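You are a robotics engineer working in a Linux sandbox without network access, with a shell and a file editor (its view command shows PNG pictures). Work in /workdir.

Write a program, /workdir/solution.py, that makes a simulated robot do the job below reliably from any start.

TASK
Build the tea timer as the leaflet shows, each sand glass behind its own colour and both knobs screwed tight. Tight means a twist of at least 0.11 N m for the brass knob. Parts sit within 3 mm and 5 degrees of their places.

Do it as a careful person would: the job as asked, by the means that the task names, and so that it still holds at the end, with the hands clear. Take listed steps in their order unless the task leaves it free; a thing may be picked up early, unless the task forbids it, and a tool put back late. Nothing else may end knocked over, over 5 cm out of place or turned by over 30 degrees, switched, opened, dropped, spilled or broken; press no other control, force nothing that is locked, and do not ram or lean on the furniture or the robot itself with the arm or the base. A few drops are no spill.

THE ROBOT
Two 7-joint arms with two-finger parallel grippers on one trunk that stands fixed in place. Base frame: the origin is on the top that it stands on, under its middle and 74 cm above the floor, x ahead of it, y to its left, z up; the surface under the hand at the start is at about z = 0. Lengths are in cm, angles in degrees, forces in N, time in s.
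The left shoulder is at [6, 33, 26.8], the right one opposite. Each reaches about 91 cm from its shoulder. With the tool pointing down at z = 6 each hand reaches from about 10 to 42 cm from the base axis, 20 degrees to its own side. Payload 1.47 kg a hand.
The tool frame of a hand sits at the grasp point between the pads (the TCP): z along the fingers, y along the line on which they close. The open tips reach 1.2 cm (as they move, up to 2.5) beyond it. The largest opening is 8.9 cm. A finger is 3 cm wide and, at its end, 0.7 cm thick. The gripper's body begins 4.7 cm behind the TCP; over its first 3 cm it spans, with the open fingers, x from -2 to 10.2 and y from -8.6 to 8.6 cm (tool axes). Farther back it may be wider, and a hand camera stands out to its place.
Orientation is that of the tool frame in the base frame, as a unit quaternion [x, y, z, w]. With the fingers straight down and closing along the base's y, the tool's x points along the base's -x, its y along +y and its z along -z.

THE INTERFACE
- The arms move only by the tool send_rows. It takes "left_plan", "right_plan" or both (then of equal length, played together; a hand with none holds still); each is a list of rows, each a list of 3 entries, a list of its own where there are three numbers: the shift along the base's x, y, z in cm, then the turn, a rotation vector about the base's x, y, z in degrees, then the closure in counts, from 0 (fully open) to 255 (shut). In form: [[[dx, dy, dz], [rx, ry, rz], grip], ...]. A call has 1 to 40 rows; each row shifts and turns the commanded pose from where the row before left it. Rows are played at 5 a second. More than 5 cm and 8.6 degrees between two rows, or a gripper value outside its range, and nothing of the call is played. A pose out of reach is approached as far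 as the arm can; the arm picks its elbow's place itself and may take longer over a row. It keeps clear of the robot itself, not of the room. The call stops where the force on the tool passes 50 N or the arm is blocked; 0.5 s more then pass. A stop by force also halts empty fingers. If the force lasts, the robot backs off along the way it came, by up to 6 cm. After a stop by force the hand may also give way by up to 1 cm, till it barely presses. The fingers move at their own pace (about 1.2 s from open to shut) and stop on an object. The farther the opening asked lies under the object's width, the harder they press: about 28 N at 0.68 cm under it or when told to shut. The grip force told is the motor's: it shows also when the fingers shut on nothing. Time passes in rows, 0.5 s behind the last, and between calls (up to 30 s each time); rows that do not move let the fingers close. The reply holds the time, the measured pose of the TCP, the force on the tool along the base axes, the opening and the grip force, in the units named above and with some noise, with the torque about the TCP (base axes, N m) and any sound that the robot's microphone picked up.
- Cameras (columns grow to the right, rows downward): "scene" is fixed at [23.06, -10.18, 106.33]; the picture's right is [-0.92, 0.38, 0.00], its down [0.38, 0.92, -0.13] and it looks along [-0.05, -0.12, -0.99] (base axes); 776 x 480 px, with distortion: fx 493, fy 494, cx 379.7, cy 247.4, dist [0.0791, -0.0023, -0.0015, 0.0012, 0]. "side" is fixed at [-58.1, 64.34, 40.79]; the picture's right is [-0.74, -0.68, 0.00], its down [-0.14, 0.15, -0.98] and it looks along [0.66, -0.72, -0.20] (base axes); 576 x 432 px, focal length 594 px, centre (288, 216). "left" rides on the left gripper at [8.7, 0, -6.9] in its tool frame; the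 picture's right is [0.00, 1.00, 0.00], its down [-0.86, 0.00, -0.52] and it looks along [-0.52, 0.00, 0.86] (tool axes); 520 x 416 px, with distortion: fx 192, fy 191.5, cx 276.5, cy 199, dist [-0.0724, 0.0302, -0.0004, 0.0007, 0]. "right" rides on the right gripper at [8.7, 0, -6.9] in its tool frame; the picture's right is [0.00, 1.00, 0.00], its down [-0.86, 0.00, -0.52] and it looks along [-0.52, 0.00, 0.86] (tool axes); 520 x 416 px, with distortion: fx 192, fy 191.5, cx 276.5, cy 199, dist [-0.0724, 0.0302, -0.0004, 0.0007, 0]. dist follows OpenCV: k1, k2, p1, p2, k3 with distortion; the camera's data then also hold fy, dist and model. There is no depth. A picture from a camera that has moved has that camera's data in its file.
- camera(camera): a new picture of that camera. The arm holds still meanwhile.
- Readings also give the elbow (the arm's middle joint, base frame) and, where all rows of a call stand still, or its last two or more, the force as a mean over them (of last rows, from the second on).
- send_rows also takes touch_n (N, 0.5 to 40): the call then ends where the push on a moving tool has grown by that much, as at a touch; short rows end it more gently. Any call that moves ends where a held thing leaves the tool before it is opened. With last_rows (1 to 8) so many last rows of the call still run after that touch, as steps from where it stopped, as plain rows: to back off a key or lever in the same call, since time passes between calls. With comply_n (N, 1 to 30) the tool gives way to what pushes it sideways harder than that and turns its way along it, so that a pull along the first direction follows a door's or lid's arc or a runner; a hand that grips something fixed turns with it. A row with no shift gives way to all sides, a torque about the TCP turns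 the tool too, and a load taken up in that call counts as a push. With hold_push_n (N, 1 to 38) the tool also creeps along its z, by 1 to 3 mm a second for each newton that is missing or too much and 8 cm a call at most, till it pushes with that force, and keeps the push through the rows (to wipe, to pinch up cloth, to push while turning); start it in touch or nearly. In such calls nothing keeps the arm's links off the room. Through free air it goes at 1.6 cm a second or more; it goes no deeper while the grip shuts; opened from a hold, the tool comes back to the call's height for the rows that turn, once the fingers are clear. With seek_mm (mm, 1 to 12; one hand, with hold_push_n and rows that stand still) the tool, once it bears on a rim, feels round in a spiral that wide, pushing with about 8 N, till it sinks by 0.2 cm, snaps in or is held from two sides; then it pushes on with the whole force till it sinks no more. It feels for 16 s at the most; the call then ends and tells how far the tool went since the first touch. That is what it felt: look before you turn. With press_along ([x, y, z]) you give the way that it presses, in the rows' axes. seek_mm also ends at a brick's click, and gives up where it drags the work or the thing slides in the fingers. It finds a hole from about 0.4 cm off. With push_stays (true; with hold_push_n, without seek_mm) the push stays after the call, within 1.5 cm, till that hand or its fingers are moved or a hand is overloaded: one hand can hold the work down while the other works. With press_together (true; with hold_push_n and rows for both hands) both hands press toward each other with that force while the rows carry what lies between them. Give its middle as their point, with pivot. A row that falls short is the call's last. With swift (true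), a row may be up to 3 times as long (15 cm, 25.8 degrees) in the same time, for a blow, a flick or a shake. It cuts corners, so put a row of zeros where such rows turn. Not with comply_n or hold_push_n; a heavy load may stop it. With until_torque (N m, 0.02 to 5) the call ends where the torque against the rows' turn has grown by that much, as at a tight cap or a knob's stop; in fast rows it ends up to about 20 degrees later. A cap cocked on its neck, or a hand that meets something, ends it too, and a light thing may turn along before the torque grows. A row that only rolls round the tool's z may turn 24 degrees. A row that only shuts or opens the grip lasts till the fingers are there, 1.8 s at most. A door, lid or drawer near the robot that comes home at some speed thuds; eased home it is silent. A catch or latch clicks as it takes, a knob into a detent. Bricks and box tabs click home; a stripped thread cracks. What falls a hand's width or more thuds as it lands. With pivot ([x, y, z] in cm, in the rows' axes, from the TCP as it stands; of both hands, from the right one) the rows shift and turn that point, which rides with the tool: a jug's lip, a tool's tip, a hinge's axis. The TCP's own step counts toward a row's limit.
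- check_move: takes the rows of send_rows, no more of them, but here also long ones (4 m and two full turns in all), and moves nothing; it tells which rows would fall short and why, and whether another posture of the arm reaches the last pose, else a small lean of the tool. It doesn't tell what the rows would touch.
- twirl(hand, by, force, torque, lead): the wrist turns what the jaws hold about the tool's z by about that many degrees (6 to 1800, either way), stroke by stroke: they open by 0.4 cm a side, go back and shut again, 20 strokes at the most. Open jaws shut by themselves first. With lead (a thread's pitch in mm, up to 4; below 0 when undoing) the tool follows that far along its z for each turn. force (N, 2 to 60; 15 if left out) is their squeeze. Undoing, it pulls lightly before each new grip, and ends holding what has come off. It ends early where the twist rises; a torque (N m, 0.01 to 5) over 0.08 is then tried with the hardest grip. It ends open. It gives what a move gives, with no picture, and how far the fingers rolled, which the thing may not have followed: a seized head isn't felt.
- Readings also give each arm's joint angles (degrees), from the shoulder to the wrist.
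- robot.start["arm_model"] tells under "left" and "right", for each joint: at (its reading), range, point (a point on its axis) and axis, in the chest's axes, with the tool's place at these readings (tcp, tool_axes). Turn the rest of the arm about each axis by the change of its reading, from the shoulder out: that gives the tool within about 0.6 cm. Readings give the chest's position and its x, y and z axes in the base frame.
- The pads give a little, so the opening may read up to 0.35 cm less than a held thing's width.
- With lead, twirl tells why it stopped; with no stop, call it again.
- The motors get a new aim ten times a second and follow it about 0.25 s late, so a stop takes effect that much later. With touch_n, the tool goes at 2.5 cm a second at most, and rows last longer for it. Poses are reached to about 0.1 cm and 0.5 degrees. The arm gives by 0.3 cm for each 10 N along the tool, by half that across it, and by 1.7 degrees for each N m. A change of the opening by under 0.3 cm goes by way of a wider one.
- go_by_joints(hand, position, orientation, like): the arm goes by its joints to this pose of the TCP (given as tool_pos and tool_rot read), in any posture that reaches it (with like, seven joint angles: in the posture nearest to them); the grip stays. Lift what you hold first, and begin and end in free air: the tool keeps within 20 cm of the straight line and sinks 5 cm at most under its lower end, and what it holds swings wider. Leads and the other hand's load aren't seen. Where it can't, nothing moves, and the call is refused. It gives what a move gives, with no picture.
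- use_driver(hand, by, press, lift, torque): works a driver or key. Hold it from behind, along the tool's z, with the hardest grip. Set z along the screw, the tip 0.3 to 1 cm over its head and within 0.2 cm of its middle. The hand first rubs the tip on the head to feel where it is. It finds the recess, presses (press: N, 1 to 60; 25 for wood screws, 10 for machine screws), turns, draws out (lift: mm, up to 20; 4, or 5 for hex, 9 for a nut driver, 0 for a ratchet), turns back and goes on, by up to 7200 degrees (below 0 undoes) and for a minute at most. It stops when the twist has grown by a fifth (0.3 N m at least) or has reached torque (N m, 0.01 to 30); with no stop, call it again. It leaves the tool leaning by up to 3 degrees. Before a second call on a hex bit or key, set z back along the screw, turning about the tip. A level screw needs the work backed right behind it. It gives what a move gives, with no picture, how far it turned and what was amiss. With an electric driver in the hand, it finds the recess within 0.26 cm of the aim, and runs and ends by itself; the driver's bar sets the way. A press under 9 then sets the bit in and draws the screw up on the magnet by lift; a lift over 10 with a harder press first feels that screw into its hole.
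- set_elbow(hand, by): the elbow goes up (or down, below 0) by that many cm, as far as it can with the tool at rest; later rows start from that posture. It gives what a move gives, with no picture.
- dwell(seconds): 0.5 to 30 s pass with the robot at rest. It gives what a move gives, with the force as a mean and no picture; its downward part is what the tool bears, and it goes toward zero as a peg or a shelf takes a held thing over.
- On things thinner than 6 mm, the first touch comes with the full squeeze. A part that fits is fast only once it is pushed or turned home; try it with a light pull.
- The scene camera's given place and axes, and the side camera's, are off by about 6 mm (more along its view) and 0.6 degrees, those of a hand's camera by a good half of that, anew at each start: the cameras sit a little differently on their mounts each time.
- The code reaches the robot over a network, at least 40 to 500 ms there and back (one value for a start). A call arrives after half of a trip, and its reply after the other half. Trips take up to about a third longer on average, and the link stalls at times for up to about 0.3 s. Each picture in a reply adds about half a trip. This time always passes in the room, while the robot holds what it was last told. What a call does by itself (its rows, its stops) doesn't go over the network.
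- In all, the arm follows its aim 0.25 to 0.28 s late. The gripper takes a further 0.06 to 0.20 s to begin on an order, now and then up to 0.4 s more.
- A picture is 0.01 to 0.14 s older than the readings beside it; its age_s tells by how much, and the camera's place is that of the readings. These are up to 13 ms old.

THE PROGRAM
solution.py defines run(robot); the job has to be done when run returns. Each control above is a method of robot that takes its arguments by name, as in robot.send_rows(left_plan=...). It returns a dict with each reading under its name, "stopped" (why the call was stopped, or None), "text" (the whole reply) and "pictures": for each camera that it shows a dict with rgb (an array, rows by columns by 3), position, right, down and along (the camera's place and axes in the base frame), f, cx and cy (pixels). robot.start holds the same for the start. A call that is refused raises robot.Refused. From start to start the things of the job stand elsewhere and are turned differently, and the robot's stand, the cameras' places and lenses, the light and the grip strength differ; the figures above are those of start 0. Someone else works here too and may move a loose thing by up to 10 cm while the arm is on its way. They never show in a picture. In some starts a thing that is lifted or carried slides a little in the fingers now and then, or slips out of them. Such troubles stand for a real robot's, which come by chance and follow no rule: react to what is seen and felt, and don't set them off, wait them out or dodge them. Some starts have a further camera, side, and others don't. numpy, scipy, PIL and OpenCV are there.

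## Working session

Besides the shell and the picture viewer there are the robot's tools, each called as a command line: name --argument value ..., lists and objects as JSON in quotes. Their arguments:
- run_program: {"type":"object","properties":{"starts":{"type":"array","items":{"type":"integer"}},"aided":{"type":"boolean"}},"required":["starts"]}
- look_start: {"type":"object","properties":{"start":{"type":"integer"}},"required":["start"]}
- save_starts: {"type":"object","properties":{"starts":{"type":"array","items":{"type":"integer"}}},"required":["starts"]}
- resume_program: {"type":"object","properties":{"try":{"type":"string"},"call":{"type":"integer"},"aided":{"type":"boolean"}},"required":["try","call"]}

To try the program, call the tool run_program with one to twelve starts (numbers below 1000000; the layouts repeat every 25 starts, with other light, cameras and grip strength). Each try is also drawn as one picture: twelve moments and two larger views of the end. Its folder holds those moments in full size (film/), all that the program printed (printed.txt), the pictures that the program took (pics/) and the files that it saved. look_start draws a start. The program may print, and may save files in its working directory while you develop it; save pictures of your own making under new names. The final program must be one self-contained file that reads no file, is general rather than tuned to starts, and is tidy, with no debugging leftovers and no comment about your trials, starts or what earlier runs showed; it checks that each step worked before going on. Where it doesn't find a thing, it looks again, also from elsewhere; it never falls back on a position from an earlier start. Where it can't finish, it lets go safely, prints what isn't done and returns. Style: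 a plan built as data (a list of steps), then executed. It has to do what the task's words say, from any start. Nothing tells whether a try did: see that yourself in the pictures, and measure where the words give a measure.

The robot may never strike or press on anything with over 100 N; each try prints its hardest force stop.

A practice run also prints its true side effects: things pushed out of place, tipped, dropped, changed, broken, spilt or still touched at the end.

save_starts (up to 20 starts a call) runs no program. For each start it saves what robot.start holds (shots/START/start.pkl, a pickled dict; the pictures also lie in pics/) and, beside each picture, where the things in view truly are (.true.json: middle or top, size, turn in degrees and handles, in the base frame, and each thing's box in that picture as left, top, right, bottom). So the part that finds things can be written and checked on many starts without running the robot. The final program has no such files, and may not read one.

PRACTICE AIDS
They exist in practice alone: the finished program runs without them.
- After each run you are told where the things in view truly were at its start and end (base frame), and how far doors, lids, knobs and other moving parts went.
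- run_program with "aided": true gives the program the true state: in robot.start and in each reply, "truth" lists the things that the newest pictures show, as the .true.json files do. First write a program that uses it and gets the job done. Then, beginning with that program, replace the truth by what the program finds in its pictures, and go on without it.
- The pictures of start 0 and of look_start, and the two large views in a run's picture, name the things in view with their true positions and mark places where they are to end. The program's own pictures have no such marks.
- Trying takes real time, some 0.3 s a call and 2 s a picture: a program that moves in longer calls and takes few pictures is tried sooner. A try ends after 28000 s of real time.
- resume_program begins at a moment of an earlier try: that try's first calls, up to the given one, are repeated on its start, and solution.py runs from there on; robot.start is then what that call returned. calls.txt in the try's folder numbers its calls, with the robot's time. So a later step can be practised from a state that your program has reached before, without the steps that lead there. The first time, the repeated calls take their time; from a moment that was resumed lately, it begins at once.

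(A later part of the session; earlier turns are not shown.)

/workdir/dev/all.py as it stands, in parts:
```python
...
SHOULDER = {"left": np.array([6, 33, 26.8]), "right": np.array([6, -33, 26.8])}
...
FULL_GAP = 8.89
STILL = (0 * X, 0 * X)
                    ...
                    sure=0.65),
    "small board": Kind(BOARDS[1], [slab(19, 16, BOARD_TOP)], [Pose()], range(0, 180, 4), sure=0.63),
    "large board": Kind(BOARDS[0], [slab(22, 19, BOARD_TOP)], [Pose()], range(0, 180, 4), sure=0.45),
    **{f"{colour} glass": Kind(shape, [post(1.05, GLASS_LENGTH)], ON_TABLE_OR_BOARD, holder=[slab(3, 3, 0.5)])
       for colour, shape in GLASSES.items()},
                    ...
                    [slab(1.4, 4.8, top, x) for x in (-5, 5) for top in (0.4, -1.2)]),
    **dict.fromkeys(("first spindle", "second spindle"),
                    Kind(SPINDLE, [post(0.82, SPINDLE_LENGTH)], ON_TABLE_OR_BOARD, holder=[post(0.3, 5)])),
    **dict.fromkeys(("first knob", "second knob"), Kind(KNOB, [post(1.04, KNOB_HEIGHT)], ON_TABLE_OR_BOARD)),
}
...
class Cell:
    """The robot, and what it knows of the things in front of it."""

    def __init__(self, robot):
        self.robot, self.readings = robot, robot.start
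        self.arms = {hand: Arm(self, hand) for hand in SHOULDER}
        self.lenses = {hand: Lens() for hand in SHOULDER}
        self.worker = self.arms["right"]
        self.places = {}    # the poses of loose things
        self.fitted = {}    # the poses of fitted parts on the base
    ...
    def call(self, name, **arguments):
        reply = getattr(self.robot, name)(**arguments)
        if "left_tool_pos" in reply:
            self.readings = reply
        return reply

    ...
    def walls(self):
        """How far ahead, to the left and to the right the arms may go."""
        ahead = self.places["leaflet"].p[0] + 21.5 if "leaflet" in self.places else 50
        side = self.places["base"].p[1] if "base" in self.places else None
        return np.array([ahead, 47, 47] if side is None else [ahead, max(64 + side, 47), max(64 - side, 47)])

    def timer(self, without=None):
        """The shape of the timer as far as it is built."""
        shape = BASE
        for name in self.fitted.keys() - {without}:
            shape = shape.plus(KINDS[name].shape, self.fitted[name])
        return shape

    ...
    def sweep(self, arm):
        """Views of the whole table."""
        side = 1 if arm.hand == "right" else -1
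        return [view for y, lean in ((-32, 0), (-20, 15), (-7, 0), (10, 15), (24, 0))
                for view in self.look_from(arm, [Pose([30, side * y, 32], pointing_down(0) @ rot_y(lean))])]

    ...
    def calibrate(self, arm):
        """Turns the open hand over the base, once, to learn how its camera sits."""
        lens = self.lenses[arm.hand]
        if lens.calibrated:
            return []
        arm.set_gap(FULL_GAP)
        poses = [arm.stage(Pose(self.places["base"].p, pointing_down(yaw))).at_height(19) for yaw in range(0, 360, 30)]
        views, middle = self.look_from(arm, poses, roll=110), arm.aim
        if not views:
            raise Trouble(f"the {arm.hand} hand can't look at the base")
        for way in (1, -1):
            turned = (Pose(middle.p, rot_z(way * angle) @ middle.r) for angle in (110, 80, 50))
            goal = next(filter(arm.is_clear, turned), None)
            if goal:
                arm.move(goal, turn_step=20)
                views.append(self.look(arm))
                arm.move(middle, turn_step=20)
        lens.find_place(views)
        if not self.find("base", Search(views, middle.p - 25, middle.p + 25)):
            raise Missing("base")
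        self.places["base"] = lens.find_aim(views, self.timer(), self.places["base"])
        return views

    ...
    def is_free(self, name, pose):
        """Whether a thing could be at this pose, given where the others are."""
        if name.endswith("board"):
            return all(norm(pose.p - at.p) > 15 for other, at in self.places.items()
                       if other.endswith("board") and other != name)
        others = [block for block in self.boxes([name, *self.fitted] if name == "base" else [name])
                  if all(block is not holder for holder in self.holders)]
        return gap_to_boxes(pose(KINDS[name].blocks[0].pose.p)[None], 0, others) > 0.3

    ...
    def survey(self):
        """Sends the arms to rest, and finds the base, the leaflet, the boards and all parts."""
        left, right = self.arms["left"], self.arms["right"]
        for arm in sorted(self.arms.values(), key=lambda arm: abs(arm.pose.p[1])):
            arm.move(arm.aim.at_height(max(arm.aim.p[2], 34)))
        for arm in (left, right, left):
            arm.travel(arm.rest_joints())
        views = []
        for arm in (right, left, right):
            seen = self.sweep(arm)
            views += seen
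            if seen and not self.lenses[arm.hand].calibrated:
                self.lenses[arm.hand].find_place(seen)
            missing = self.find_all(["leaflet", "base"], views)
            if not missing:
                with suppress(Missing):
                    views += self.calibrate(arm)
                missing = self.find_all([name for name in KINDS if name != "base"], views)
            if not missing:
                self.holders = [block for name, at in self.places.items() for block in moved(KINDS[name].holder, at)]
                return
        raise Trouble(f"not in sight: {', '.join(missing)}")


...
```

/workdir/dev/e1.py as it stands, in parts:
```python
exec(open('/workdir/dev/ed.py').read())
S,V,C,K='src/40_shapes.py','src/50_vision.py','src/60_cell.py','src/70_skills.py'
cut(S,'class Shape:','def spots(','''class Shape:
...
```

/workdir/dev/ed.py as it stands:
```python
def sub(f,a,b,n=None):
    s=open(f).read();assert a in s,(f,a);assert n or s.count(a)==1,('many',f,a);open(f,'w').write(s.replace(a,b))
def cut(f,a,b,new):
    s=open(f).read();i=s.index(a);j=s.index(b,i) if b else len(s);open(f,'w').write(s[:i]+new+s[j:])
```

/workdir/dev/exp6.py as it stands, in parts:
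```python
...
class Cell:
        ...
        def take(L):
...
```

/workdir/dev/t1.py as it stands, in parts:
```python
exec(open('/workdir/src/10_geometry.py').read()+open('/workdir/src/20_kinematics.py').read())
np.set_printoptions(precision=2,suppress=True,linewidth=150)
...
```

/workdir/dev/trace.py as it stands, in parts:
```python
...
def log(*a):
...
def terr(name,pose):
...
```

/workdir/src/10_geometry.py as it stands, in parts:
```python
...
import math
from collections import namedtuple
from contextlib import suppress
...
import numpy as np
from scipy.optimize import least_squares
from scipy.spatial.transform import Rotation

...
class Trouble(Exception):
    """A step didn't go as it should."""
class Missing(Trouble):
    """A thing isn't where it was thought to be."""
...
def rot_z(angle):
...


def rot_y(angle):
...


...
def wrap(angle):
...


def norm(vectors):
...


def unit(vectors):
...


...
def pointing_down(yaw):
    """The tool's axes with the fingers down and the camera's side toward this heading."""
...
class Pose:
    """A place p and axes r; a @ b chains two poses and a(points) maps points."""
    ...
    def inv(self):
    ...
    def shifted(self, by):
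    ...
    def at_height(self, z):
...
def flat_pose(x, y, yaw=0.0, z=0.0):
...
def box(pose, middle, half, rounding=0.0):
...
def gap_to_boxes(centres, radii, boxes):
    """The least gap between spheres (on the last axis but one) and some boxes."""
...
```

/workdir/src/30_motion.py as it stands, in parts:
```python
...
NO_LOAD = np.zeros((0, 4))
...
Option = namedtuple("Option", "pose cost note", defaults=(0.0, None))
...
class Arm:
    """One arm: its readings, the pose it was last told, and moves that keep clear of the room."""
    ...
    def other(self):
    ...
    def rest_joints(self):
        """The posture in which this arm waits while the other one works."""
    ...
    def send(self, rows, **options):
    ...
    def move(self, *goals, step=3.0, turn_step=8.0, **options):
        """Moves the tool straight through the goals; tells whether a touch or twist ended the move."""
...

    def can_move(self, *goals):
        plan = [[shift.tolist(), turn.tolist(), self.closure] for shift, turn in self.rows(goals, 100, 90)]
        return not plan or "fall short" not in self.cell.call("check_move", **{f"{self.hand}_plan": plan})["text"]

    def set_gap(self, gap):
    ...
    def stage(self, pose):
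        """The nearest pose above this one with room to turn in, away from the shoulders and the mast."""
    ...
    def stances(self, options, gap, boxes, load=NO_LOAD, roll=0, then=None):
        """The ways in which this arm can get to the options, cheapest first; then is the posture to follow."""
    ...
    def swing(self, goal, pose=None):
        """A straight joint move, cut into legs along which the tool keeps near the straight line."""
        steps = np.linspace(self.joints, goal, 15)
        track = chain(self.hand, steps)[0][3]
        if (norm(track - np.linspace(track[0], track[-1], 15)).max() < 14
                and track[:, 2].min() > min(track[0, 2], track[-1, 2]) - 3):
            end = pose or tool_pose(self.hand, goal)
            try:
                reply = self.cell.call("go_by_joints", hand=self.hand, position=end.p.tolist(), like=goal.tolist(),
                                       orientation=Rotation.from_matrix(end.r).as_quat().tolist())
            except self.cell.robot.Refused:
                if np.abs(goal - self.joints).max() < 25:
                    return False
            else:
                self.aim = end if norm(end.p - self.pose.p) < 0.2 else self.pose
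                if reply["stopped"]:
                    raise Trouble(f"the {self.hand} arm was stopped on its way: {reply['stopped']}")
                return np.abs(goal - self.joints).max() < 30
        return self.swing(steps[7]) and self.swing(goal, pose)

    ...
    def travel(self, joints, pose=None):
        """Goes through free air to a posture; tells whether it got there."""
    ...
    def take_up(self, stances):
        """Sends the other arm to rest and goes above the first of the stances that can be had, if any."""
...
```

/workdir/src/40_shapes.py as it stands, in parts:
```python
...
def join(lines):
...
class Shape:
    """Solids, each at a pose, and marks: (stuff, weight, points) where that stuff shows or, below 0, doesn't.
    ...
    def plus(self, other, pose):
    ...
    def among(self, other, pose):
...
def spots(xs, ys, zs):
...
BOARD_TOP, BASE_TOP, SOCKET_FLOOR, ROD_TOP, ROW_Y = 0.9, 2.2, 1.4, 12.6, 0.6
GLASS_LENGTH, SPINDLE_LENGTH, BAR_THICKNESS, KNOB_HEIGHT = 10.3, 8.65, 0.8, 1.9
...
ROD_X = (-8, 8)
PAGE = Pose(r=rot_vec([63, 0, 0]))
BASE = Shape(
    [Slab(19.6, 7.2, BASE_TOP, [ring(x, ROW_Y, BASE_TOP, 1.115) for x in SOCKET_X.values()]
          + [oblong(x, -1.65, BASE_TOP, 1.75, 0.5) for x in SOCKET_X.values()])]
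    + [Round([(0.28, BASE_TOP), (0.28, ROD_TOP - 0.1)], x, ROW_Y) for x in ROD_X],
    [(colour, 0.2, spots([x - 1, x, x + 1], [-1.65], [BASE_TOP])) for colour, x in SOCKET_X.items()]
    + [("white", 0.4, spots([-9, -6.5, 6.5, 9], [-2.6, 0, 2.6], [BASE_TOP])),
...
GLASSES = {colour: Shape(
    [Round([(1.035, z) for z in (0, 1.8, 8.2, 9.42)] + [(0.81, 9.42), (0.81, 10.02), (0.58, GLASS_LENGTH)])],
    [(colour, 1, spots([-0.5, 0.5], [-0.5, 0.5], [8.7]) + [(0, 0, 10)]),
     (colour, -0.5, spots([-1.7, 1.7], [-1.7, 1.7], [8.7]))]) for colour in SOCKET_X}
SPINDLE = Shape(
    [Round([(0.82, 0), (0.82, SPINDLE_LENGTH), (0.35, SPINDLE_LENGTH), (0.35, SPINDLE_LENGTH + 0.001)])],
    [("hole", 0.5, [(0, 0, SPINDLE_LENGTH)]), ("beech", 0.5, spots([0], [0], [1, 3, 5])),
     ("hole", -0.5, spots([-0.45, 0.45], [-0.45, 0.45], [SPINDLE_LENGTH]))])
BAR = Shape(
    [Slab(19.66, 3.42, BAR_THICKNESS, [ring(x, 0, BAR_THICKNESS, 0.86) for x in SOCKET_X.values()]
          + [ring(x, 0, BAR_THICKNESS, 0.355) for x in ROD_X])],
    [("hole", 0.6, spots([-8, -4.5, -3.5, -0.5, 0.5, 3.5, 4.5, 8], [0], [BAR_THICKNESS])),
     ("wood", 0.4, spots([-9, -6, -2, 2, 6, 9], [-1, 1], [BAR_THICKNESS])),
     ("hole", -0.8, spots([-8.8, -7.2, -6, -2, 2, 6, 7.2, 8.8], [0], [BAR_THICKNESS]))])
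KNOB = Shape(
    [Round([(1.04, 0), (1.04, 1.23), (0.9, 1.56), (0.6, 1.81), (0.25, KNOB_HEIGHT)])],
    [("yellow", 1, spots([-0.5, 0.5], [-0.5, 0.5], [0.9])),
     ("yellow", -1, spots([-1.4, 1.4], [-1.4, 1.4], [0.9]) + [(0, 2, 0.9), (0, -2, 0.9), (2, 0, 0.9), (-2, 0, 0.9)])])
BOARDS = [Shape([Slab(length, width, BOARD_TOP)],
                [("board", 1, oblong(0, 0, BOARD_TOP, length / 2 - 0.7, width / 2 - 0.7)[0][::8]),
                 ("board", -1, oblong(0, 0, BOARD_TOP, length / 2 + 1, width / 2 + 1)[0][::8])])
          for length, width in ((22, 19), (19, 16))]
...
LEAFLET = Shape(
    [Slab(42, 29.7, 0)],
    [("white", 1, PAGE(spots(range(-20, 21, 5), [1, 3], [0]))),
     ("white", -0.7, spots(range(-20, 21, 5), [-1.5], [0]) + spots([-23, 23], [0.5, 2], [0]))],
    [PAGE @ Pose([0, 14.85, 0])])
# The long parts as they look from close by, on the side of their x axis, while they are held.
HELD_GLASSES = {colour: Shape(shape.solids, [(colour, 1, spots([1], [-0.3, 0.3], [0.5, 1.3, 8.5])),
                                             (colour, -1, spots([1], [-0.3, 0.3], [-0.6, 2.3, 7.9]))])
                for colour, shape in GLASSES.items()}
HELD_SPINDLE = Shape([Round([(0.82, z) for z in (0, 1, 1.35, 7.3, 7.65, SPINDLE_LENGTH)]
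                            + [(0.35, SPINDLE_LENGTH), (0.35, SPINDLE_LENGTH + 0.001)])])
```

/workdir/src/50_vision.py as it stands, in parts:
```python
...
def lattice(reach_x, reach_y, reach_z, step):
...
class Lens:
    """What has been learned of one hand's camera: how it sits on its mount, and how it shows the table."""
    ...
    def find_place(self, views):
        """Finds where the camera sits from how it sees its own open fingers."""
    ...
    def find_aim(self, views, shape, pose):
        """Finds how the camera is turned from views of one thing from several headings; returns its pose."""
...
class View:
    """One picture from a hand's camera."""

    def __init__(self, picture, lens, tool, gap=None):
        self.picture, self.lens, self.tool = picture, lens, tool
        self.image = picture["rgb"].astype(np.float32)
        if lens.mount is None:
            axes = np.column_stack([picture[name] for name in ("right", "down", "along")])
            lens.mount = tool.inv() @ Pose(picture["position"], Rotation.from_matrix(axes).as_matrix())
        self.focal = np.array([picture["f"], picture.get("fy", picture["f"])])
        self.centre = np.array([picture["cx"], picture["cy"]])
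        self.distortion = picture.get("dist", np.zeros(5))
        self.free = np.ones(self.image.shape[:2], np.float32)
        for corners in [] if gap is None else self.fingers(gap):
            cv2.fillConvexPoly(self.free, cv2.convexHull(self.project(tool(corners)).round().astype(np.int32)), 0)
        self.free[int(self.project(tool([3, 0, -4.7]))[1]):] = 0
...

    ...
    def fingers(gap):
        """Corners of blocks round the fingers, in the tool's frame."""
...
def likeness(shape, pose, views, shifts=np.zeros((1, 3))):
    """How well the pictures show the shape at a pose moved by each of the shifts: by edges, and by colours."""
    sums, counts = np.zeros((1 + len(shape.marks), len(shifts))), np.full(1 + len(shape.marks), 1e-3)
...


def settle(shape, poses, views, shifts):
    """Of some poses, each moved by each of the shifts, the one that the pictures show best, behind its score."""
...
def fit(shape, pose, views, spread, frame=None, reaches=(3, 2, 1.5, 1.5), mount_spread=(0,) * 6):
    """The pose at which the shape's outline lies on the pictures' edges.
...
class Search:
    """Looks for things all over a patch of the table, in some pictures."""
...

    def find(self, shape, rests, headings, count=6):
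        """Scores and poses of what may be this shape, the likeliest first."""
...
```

```bash
cd /workdir && cat > dev/e2.py <<'E'
exec(open('/workdir/dev/ed.py').read())
G,M,S,V,C='src/10_geometry.py','src/30_motion.py','src/40_shapes.py','src/50_vision.py','src/60_cell.py'
sub(G,'from scipy.optimize import least_squares\n','')
sub(G,'from collections import namedtuple','from collections import Counter, namedtuple')
sub(M,'''                self.aim = end if norm(end.p - self.pose.p) < 0.2 else self.pose
                if reply["stopped"]:''','''                self.aim = self.pose if reply["stopped"] or norm(end.p - self.pose.p) > 0.5 else end
                if reply["stopped"]:''')
sub(M,'''    def can_move(self''','''    def true_up(self):
        """Brings the aim nearer to where the tool really is; for use in free air."""
        self.aim = self.aim.shifted(0.3 * (self.pose.p - self.aim.p))

    def can_move(self''')
sub(S,'''# The long parts as they look from close by''','''# The long parts as they look from above when they have fallen over.
BESIDE = spots([0], [-1.7, 1.7], [1, 4, 8]) + [(0, 0, -1)]
LYING_GLASSES = {colour: Shape(shape.solids, [(colour, 1, spots([0], [-0.4, 0.4], [0.9, 8.7, 9.6])), (colour, -1, BESIDE)])
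                 for colour, shape in GLASSES.items()}
LYING_SPINDLE = Shape(SPINDLE.solids, [("beech", 1, spots([0], [-0.4, 0.4], np.linspace(0.4, 8.25, 6))),
                                       ("beech", -1, BESIDE + [(0, 0, SPINDLE_LENGTH + 1)])])
# The long parts as they look from close by''')
sub(V,'''    """One picture from a hand's camera."""

    def __init__(self, picture, lens, tool, gap=None):''','''    """One picture from a hand's camera, less what the fingers at this gap and the spheres of a load hide."""

    def __init__(self, picture, lens, tool, gap=None, load=NO_LOAD):''')
sub(V,'''        for corners in [] if gap is None else self.fingers(gap):
''','''        blocks = [] if gap is None else self.fingers(gap)
        if len(load):
            blocks.append(np.vstack([sphere[:3] + sphere[3] * unit(lattice(1, 1, 1, 1)) for sphere in load]))
        for corners in blocks:
''')
cut(V,'    def find(self, shape, rests',None,'''    def find(self, shape, rest, headings, count=6):
        """Scores and poses of what may be this shape, resting in this way at any of the headings."""
        turns = np.linspace(-0.6, 0.6, 5) * headings.step if len(headings) > 1 else [0]
        return [settle(shape, [Pose(guess.p, rot_z(turn) @ guess.r) for turn in turns], self.views,
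                       lattice(0.6, 0.6, 0, 0.15))
                for guess in self.guesses(shape, [flat_pose(0, 0, yaw) @ rest for yaw in headings], count)]


''')
E
python dev/e2.py
cat > src/60_cell.py <<'E'
# ---------------------------------------------------------------------------- the things and where they are

# shape and blocks: what it looks like and the room it takes; levels: the heights at which it may stand;
# headings: how it may be turned; holder: the room taken by what it stands in at first; sure: the least score
# at which it counts as found; lying and held: what it looks like on its side and in the hand.
Kind = namedtuple("Kind", "shape blocks levels headings holder sure lying held",
                  defaults=(range(1), [], 0.55, None, None))
TABLE_OR_BOARD = (0, BOARD_TOP)
TABLE = [-6, -78], [64, 78]


def post(radius, height, x=0.0, y=0.0):
    return box(Pose(), [x, y, height / 2], [0, 0, max(height / 2 - 0.7 * radius, 0)], radius)


def slab(length, width, top, x=0.0):
    return box(Pose(), [x, 0, top / 2], [length / 2, width / 2, abs(top) / 2])


KINDS = {
    "base": Kind(BASE, [slab(19.6, 7.2, BASE_TOP)] + [post(0.3, ROD_TOP, x, ROW_Y) for x in ROD_X], [0],
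                 range(0, 360, 6), sure=0.45),
    "leaflet": Kind(LEAFLET, [box(PAGE, [0, 14.85, -3], [21, 14.85, 3], 0.3), box(Pose(), [0, 11, 0], [21, 9, 3])],
                    [0], range(-120, -59, 3), sure=0.62),
    "small board": Kind(BOARDS[1], [slab(19, 16, BOARD_TOP)], [0], range(0, 180, 4), sure=0.63),
    "large board": Kind(BOARDS[0], [slab(22, 19, BOARD_TOP)], [0], range(0, 180, 4), sure=0.45),
    **{f"{colour} glass": Kind(shape, [post(1.04, GLASS_LENGTH)], TABLE_OR_BOARD, holder=[slab(3, 3, 0.5)],
                               lying=LYING_GLASSES[colour], held=HELD_GLASSES[colour])
       for colour, shape in GLASSES.items()},
    "top bar": Kind(BAR, [slab(19.6, 3.4, BAR_THICKNESS)], (*TABLE_OR_BOARD, 2.1), range(0, 180, 4),
                    [slab(1.4, 4.8, top, x) for x in (-5, 5) for top in (0.4, -1.2)], sure=0.63),
    **dict.fromkeys(("first spindle", "second spindle"),
                    Kind(SPINDLE, [post(0.82, SPINDLE_LENGTH)], TABLE_OR_BOARD, holder=[post(0.3, 5)],
                         lying=LYING_SPINDLE, held=HELD_SPINDLE)),
    **dict.fromkeys(("first knob", "second knob"), Kind(KNOB, [post(1.04, KNOB_HEIGHT)], TABLE_OR_BOARD)),
}


def moved(blocks, pose):
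    return [block._replace(pose=pose @ block.pose) for block in blocks]


def middle(name, pose):
    return pose(KINDS[name].blocks[0].pose.p)


def resting(name, tilt):
    """How a round part rests at the table's origin: on its foot (0), its side (90) or its head (180)."""
    block = KINDS[name].blocks[0]
    return Pose(block.rounding * Z if tilt == 90 else block.pose.p, rot_y(tilt)) @ block.pose.inv()


class Cell:
    """The robot, and what it knows of the things in front of it."""

    def __init__(self, robot):
        self.robot, self.readings = robot, robot.start
        self.arms = {hand: Arm(self, hand) for hand in SHOULDER}
        self.lenses = {hand: Lens() for hand in SHOULDER}
        self.worker = self.arms["right"]
        self.places = {}    # the poses of loose things
        self.fitted = {}    # the poses of fitted parts on the base
        self.done = set()
        self.holders = []

    def call(self, name, **arguments):
        reply = getattr(self.robot, name)(**arguments)
        if "left_tool_pos" in reply:
            self.readings = reply
        return reply

    def pose_of(self, name):
        return self.places["base"] @ self.fitted[name] if name in self.fitted else self.places[name]

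    def blocks(self, names):
        return [block for name in names for block in moved(KINDS[name].blocks, self.pose_of(name))]

    def boxes(self, skip=()):
        """The room that the table and all on it take."""
        return [box(Pose(), [0, 0, -50], [200, 200, 50])] + self.holders + self.blocks(self.places.keys() - skip)

    def level(self, point):
        """The height of the table or of the board under a point."""
        boards = self.blocks(name for name in self.places if name.endswith("board"))
        return BOARD_TOP if gap_to_boxes(point[None] * [1, 1, 0], 0, boards) < 0.5 else 0

    def walls(self):
        """How far ahead, to the left and to the right the arms may go."""
        ahead = self.places["leaflet"].p[0] + 21.5 if "leaflet" in self.places else 50
        side = self.places["base"].p[1] if "base" in self.places else None
        return np.array([ahead, 47, 47] if side is None else [ahead, max(64 + side, 47), max(64 - side, 47)])

    def timer(self, without=None):
        """The shape of the timer as far as it is built."""
        shape = BASE
        for name in sorted(self.fitted.keys() - {without}):
            shape = shape.plus(KINDS[name].shape, self.fitted[name])
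        return shape

    def among_timer(self, name, shape, pose):
        return shape.among(self.timer(without=name), pose.inv() @ self.places["base"])

    def shape_of(self, name, pose):
        kind = KINDS[name]
        return self.timer() if name == "base" else kind.lying if kind.lying and pose.tilt > 45 else kind.shape

    # ---- looking

    def look(self, arm):
        arm.send([STILL])
        arm.true_up()
        picture = self.call("camera", camera=arm.hand)["pictures"][arm.hand]
        return View(picture, self.lenses[arm.hand], arm.pose, arm.gap + 0.1, arm.load)

    def look_from(self, arm, options, roll=0):
        """A view from the handiest of some options, in a list that is empty where none of them can be had."""
        option = arm.take_up(arm.stances(options, arm.gap, self.boxes(), arm.load, roll, arm.joints))
        if not option:
            return []
        arm.move(option.pose)
        return [self.look(arm)]

    def sweep(self, arm):
        """Views of the whole table."""
        side = 1 if arm.hand == "right" else -1
        return [view for y, lean in ((-32, 0), (-20, 15), (-7, 0), (10, 15), (24, 0))
                for view in self.look_from(arm, [Option(Pose([30, side * y, 32], pointing_down(0) @ rot_y(lean)))])]

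    def circle(self, arm, spot, close=False):
        """Views of a spot from up to three sides."""
        poses = [Pose(spot + rot_z(yaw) @ (5 * X), pointing_down(yaw)) for yaw in range(0, 360, 30)]
        options = [Option(arm.stage(pose), 20) for pose in poses]
        if close:
            options += [Option(Pose(spot + above * Z, pose.r), above) for pose in poses for above in (7, 12)]
        views = []
        for _ in range(3):
            views += self.look_from(arm, [option for option in options if all(
                abs(wrap(option.pose.yaw - view.tool.yaw)) > 50 for view in views)])
        return views

    def calibrate(self, arm):
        """Turns the open hand over the base, once, to learn how its camera sits."""
        lens = self.lenses[arm.hand]
        if lens.calibrated:
            return []
        arm.set_gap(FULL_GAP)
        poses = [arm.stage(Pose(self.places["base"].p, pointing_down(yaw))).at_height(19) for yaw in range(0, 360, 30)]
        views, home = self.look_from(arm, [Option(pose) for pose in poses], roll=110), arm.aim
        if not views:
            raise Trouble(f"the {arm.hand} hand can't look at the base")
        for way in (1, -1):
            turned = (Pose(home.p, rot_z(way * angle) @ home.r) for angle in (110, 80, 50))
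            goal = next(filter(arm.is_clear, turned), None)
            if goal:
                arm.move(goal, turn_step=20)
                views.append(self.look(arm))
                arm.move(home, turn_step=20)
        lens.find_place(views)
        if not self.find("base", Search(views, home.p - 25, home.p + 25)):
            raise Missing("base")
        self.places["base"] = lens.find_aim(views, self.timer(), self.places["base"])
        return views

    # ---- finding things

    def is_free(self, name, pose):
        """Whether a thing could be at this pose, given where the others are."""
        others = self.places.keys() - {name, *(self.fitted if name == "base" else ())}
        if name.endswith("board"):
            return all(norm(pose.p - self.places[other].p) > 15 for other in others if other.endswith("board"))
        return gap_to_boxes(middle(name, pose)[None], 0, self.blocks(others)) > 0.3

    def find(self, name, search, fallen=False):
        """Looks for a thing, which may have fallen over, all through a search; notes its place if it is found."""
        kind = KINDS[name]
        ways = [(Pose(), kind.headings)] + [(resting(name, 90), range(0, 360, 8))] * bool(fallen and kind.lying)
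        found = [(score - 0.1 * (level != self.level(middle(name, pose))), pose, len(headings) > 1)
                 for rest, headings in ways for level in kind.levels
                 for score, pose in search.find(self.shape_of(name, rest), rest.shifted(level * Z), headings)
                 if score > kind.sure and self.is_free(name, pose)]
        if found:
            _, pose, turns = max(found, key=lambda entry: entry[0])
            self.places[name] = fit(self.shape_of(name, pose), pose, search.views, [1, 1, 0, 0, 0, 3 * turns])
        return bool(found)

    def confirm(self, name, views, reach=0.9):
        """Whether the views show a thing about where it is thought to be; if so its place is refined."""
        pose = self.places[name]
        shape = self.shape_of(name, pose)
        turns = (0, -2, 2) if len(KINDS[name].headings) > 1 or 45 < pose.tilt < 135 else (0,)
        pose = settle(shape, [Pose(pose.p, rot_z(turn) @ pose.r) for turn in turns], views,
                      lattice(reach, reach, 0, 0.15))[1]
        pose = fit(shape, pose, views, [1, 1, 0, 0, 0, 3 * (len(turns) > 1)])
        edges, colours = likeness(shape, pose, views)
        if edges[0] < 0.4 or (colours[0] < 0.3 and name != "base"):
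            return False
        self.places[name] = pose
        return True

    def inspect(self, name, arm):
        """Looks from close by at how a part has come to rest."""
        pose, centre = self.places[name], middle(name, self.places[name])
        shape, views = self.shape_of(name, pose), self.circle(arm, centre, close=True)
        if not views:
            return
        guesses = [pose]
        if shape is KNOB:
            under = Pose(centre).at_height(self.level(centre))
            guesses = [under @ flat_pose(0, 0, yaw) @ resting(name, tilt)
                       for yaw, tilt in [(0, 0), (0, 180)] + [(yaw, 90) for yaw in range(0, 360, 20)]]
        seen = []
        for guess in guesses:
            guess = settle(shape, [guess], views, lattice(0.6, 0.6, 0, 0.1))[1]
            lies = shape is BAR or 45 < guess.tilt < 135
            spread = [0.3, 0.3, 0, 0, 0, 6 * lies] if shape is KNOB or not lies else [0.3, 0.3, 0.4, 3, 3, 3]
            seen.append(fit(shape, guess, views, spread, Pose(middle(name, guess))))
        self.places[name] = max(seen, key=lambda at: likeness(shape, at, views)[0][0])

    def find_again(self, name):
        """Looks for a thing round its last place, and then all over the table; tells whether it is found."""
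        spot, arms = self.pose_of(name).p, [self.worker] + [self.worker.other] * (not len(self.worker.load))
        for arm in arms:
            if name != "base":
                self.calibrate(arm)
            views = self.circle(arm, spot)
            if (views and self.find(name, Search(views, spot - 16, spot + 16), fallen=True)
                    or self.find(name, Search(views + self.sweep(arm), *TABLE), fallen=True)):
                if name != "base":
                    self.inspect(name, arm)
                return True
        return False

    def seat_error(self, name, views):
        """By how much the views show a fitted part too high; None where they don't show it there."""
        pose = self.pose_of(name)
        shape = self.among_timer(name, KINDS[name].shape, pose)
        seen = settle(shape, [pose], views, lattice(0, 0, 1, 0.1))[1]
        seen = fit(shape, seen, views, [0.04, 0.04, 0.5, 0.5, 0.5, 0.3])
        log(name, "check", np.ravel(likeness(shape, seen, views)), seen.p - pose.p, terr(name, pose))
        return seen.p[2] - pose.p[2] if likeness(shape, seen, views)[0] > 0.4 else None

    def review(self):
        """Looks at the timer from some sides; returns each fitted part's seat error."""
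        views = self.circle(self.worker, self.places["base"].p)
        if not views or not self.confirm("base", views):
            raise Missing("base")
        return {name: self.seat_error(name, views) for name in self.fitted}

    def survey(self):
        """Sends the arms to rest, and finds the base, the leaflet, the boards and all parts."""
        left, right = self.arms["left"], self.arms["right"]
        for arm in sorted(self.arms.values(), key=lambda arm: abs(arm.pose.p[1])):
            arm.move(arm.aim.at_height(max(arm.aim.p[2], 34)))
        for arm in (left, right, left):
            arm.travel(arm.rest_joints())
        views = []
        for arm, again in ((right, False), (left, False), (right, True), (left, True)):
            boards = [at.p for name, at in self.places.items() if name.endswith("board") and again]
            seen = [view for spot in boards for view in self.circle(arm, spot)] or self.sweep(arm)
            views += seen
            if seen and not self.lenses[arm.hand].calibrated:
                self.lenses[arm.hand].find_place(seen)
            search = Search(seen, *TABLE)
            if all([name in self.places or self.find(name, search) for name in ("leaflet", "base")]):
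                with suppress(Trouble):
                    views += self.calibrate(arm)
                search = Search(views, *TABLE)
                for name in list(KINDS)[2:]:
                    self.find(name, search)
            missing = [name for name in KINDS if name not in self.places and not (again and name.endswith("board"))]
            if not missing:
                self.holders = [block for name, at in self.places.items() for block in moved(KINDS[name].holder, at)]
                return
        raise Trouble(f"not in sight: {', '.join(missing)}")


E
```

```text
(no output)
```

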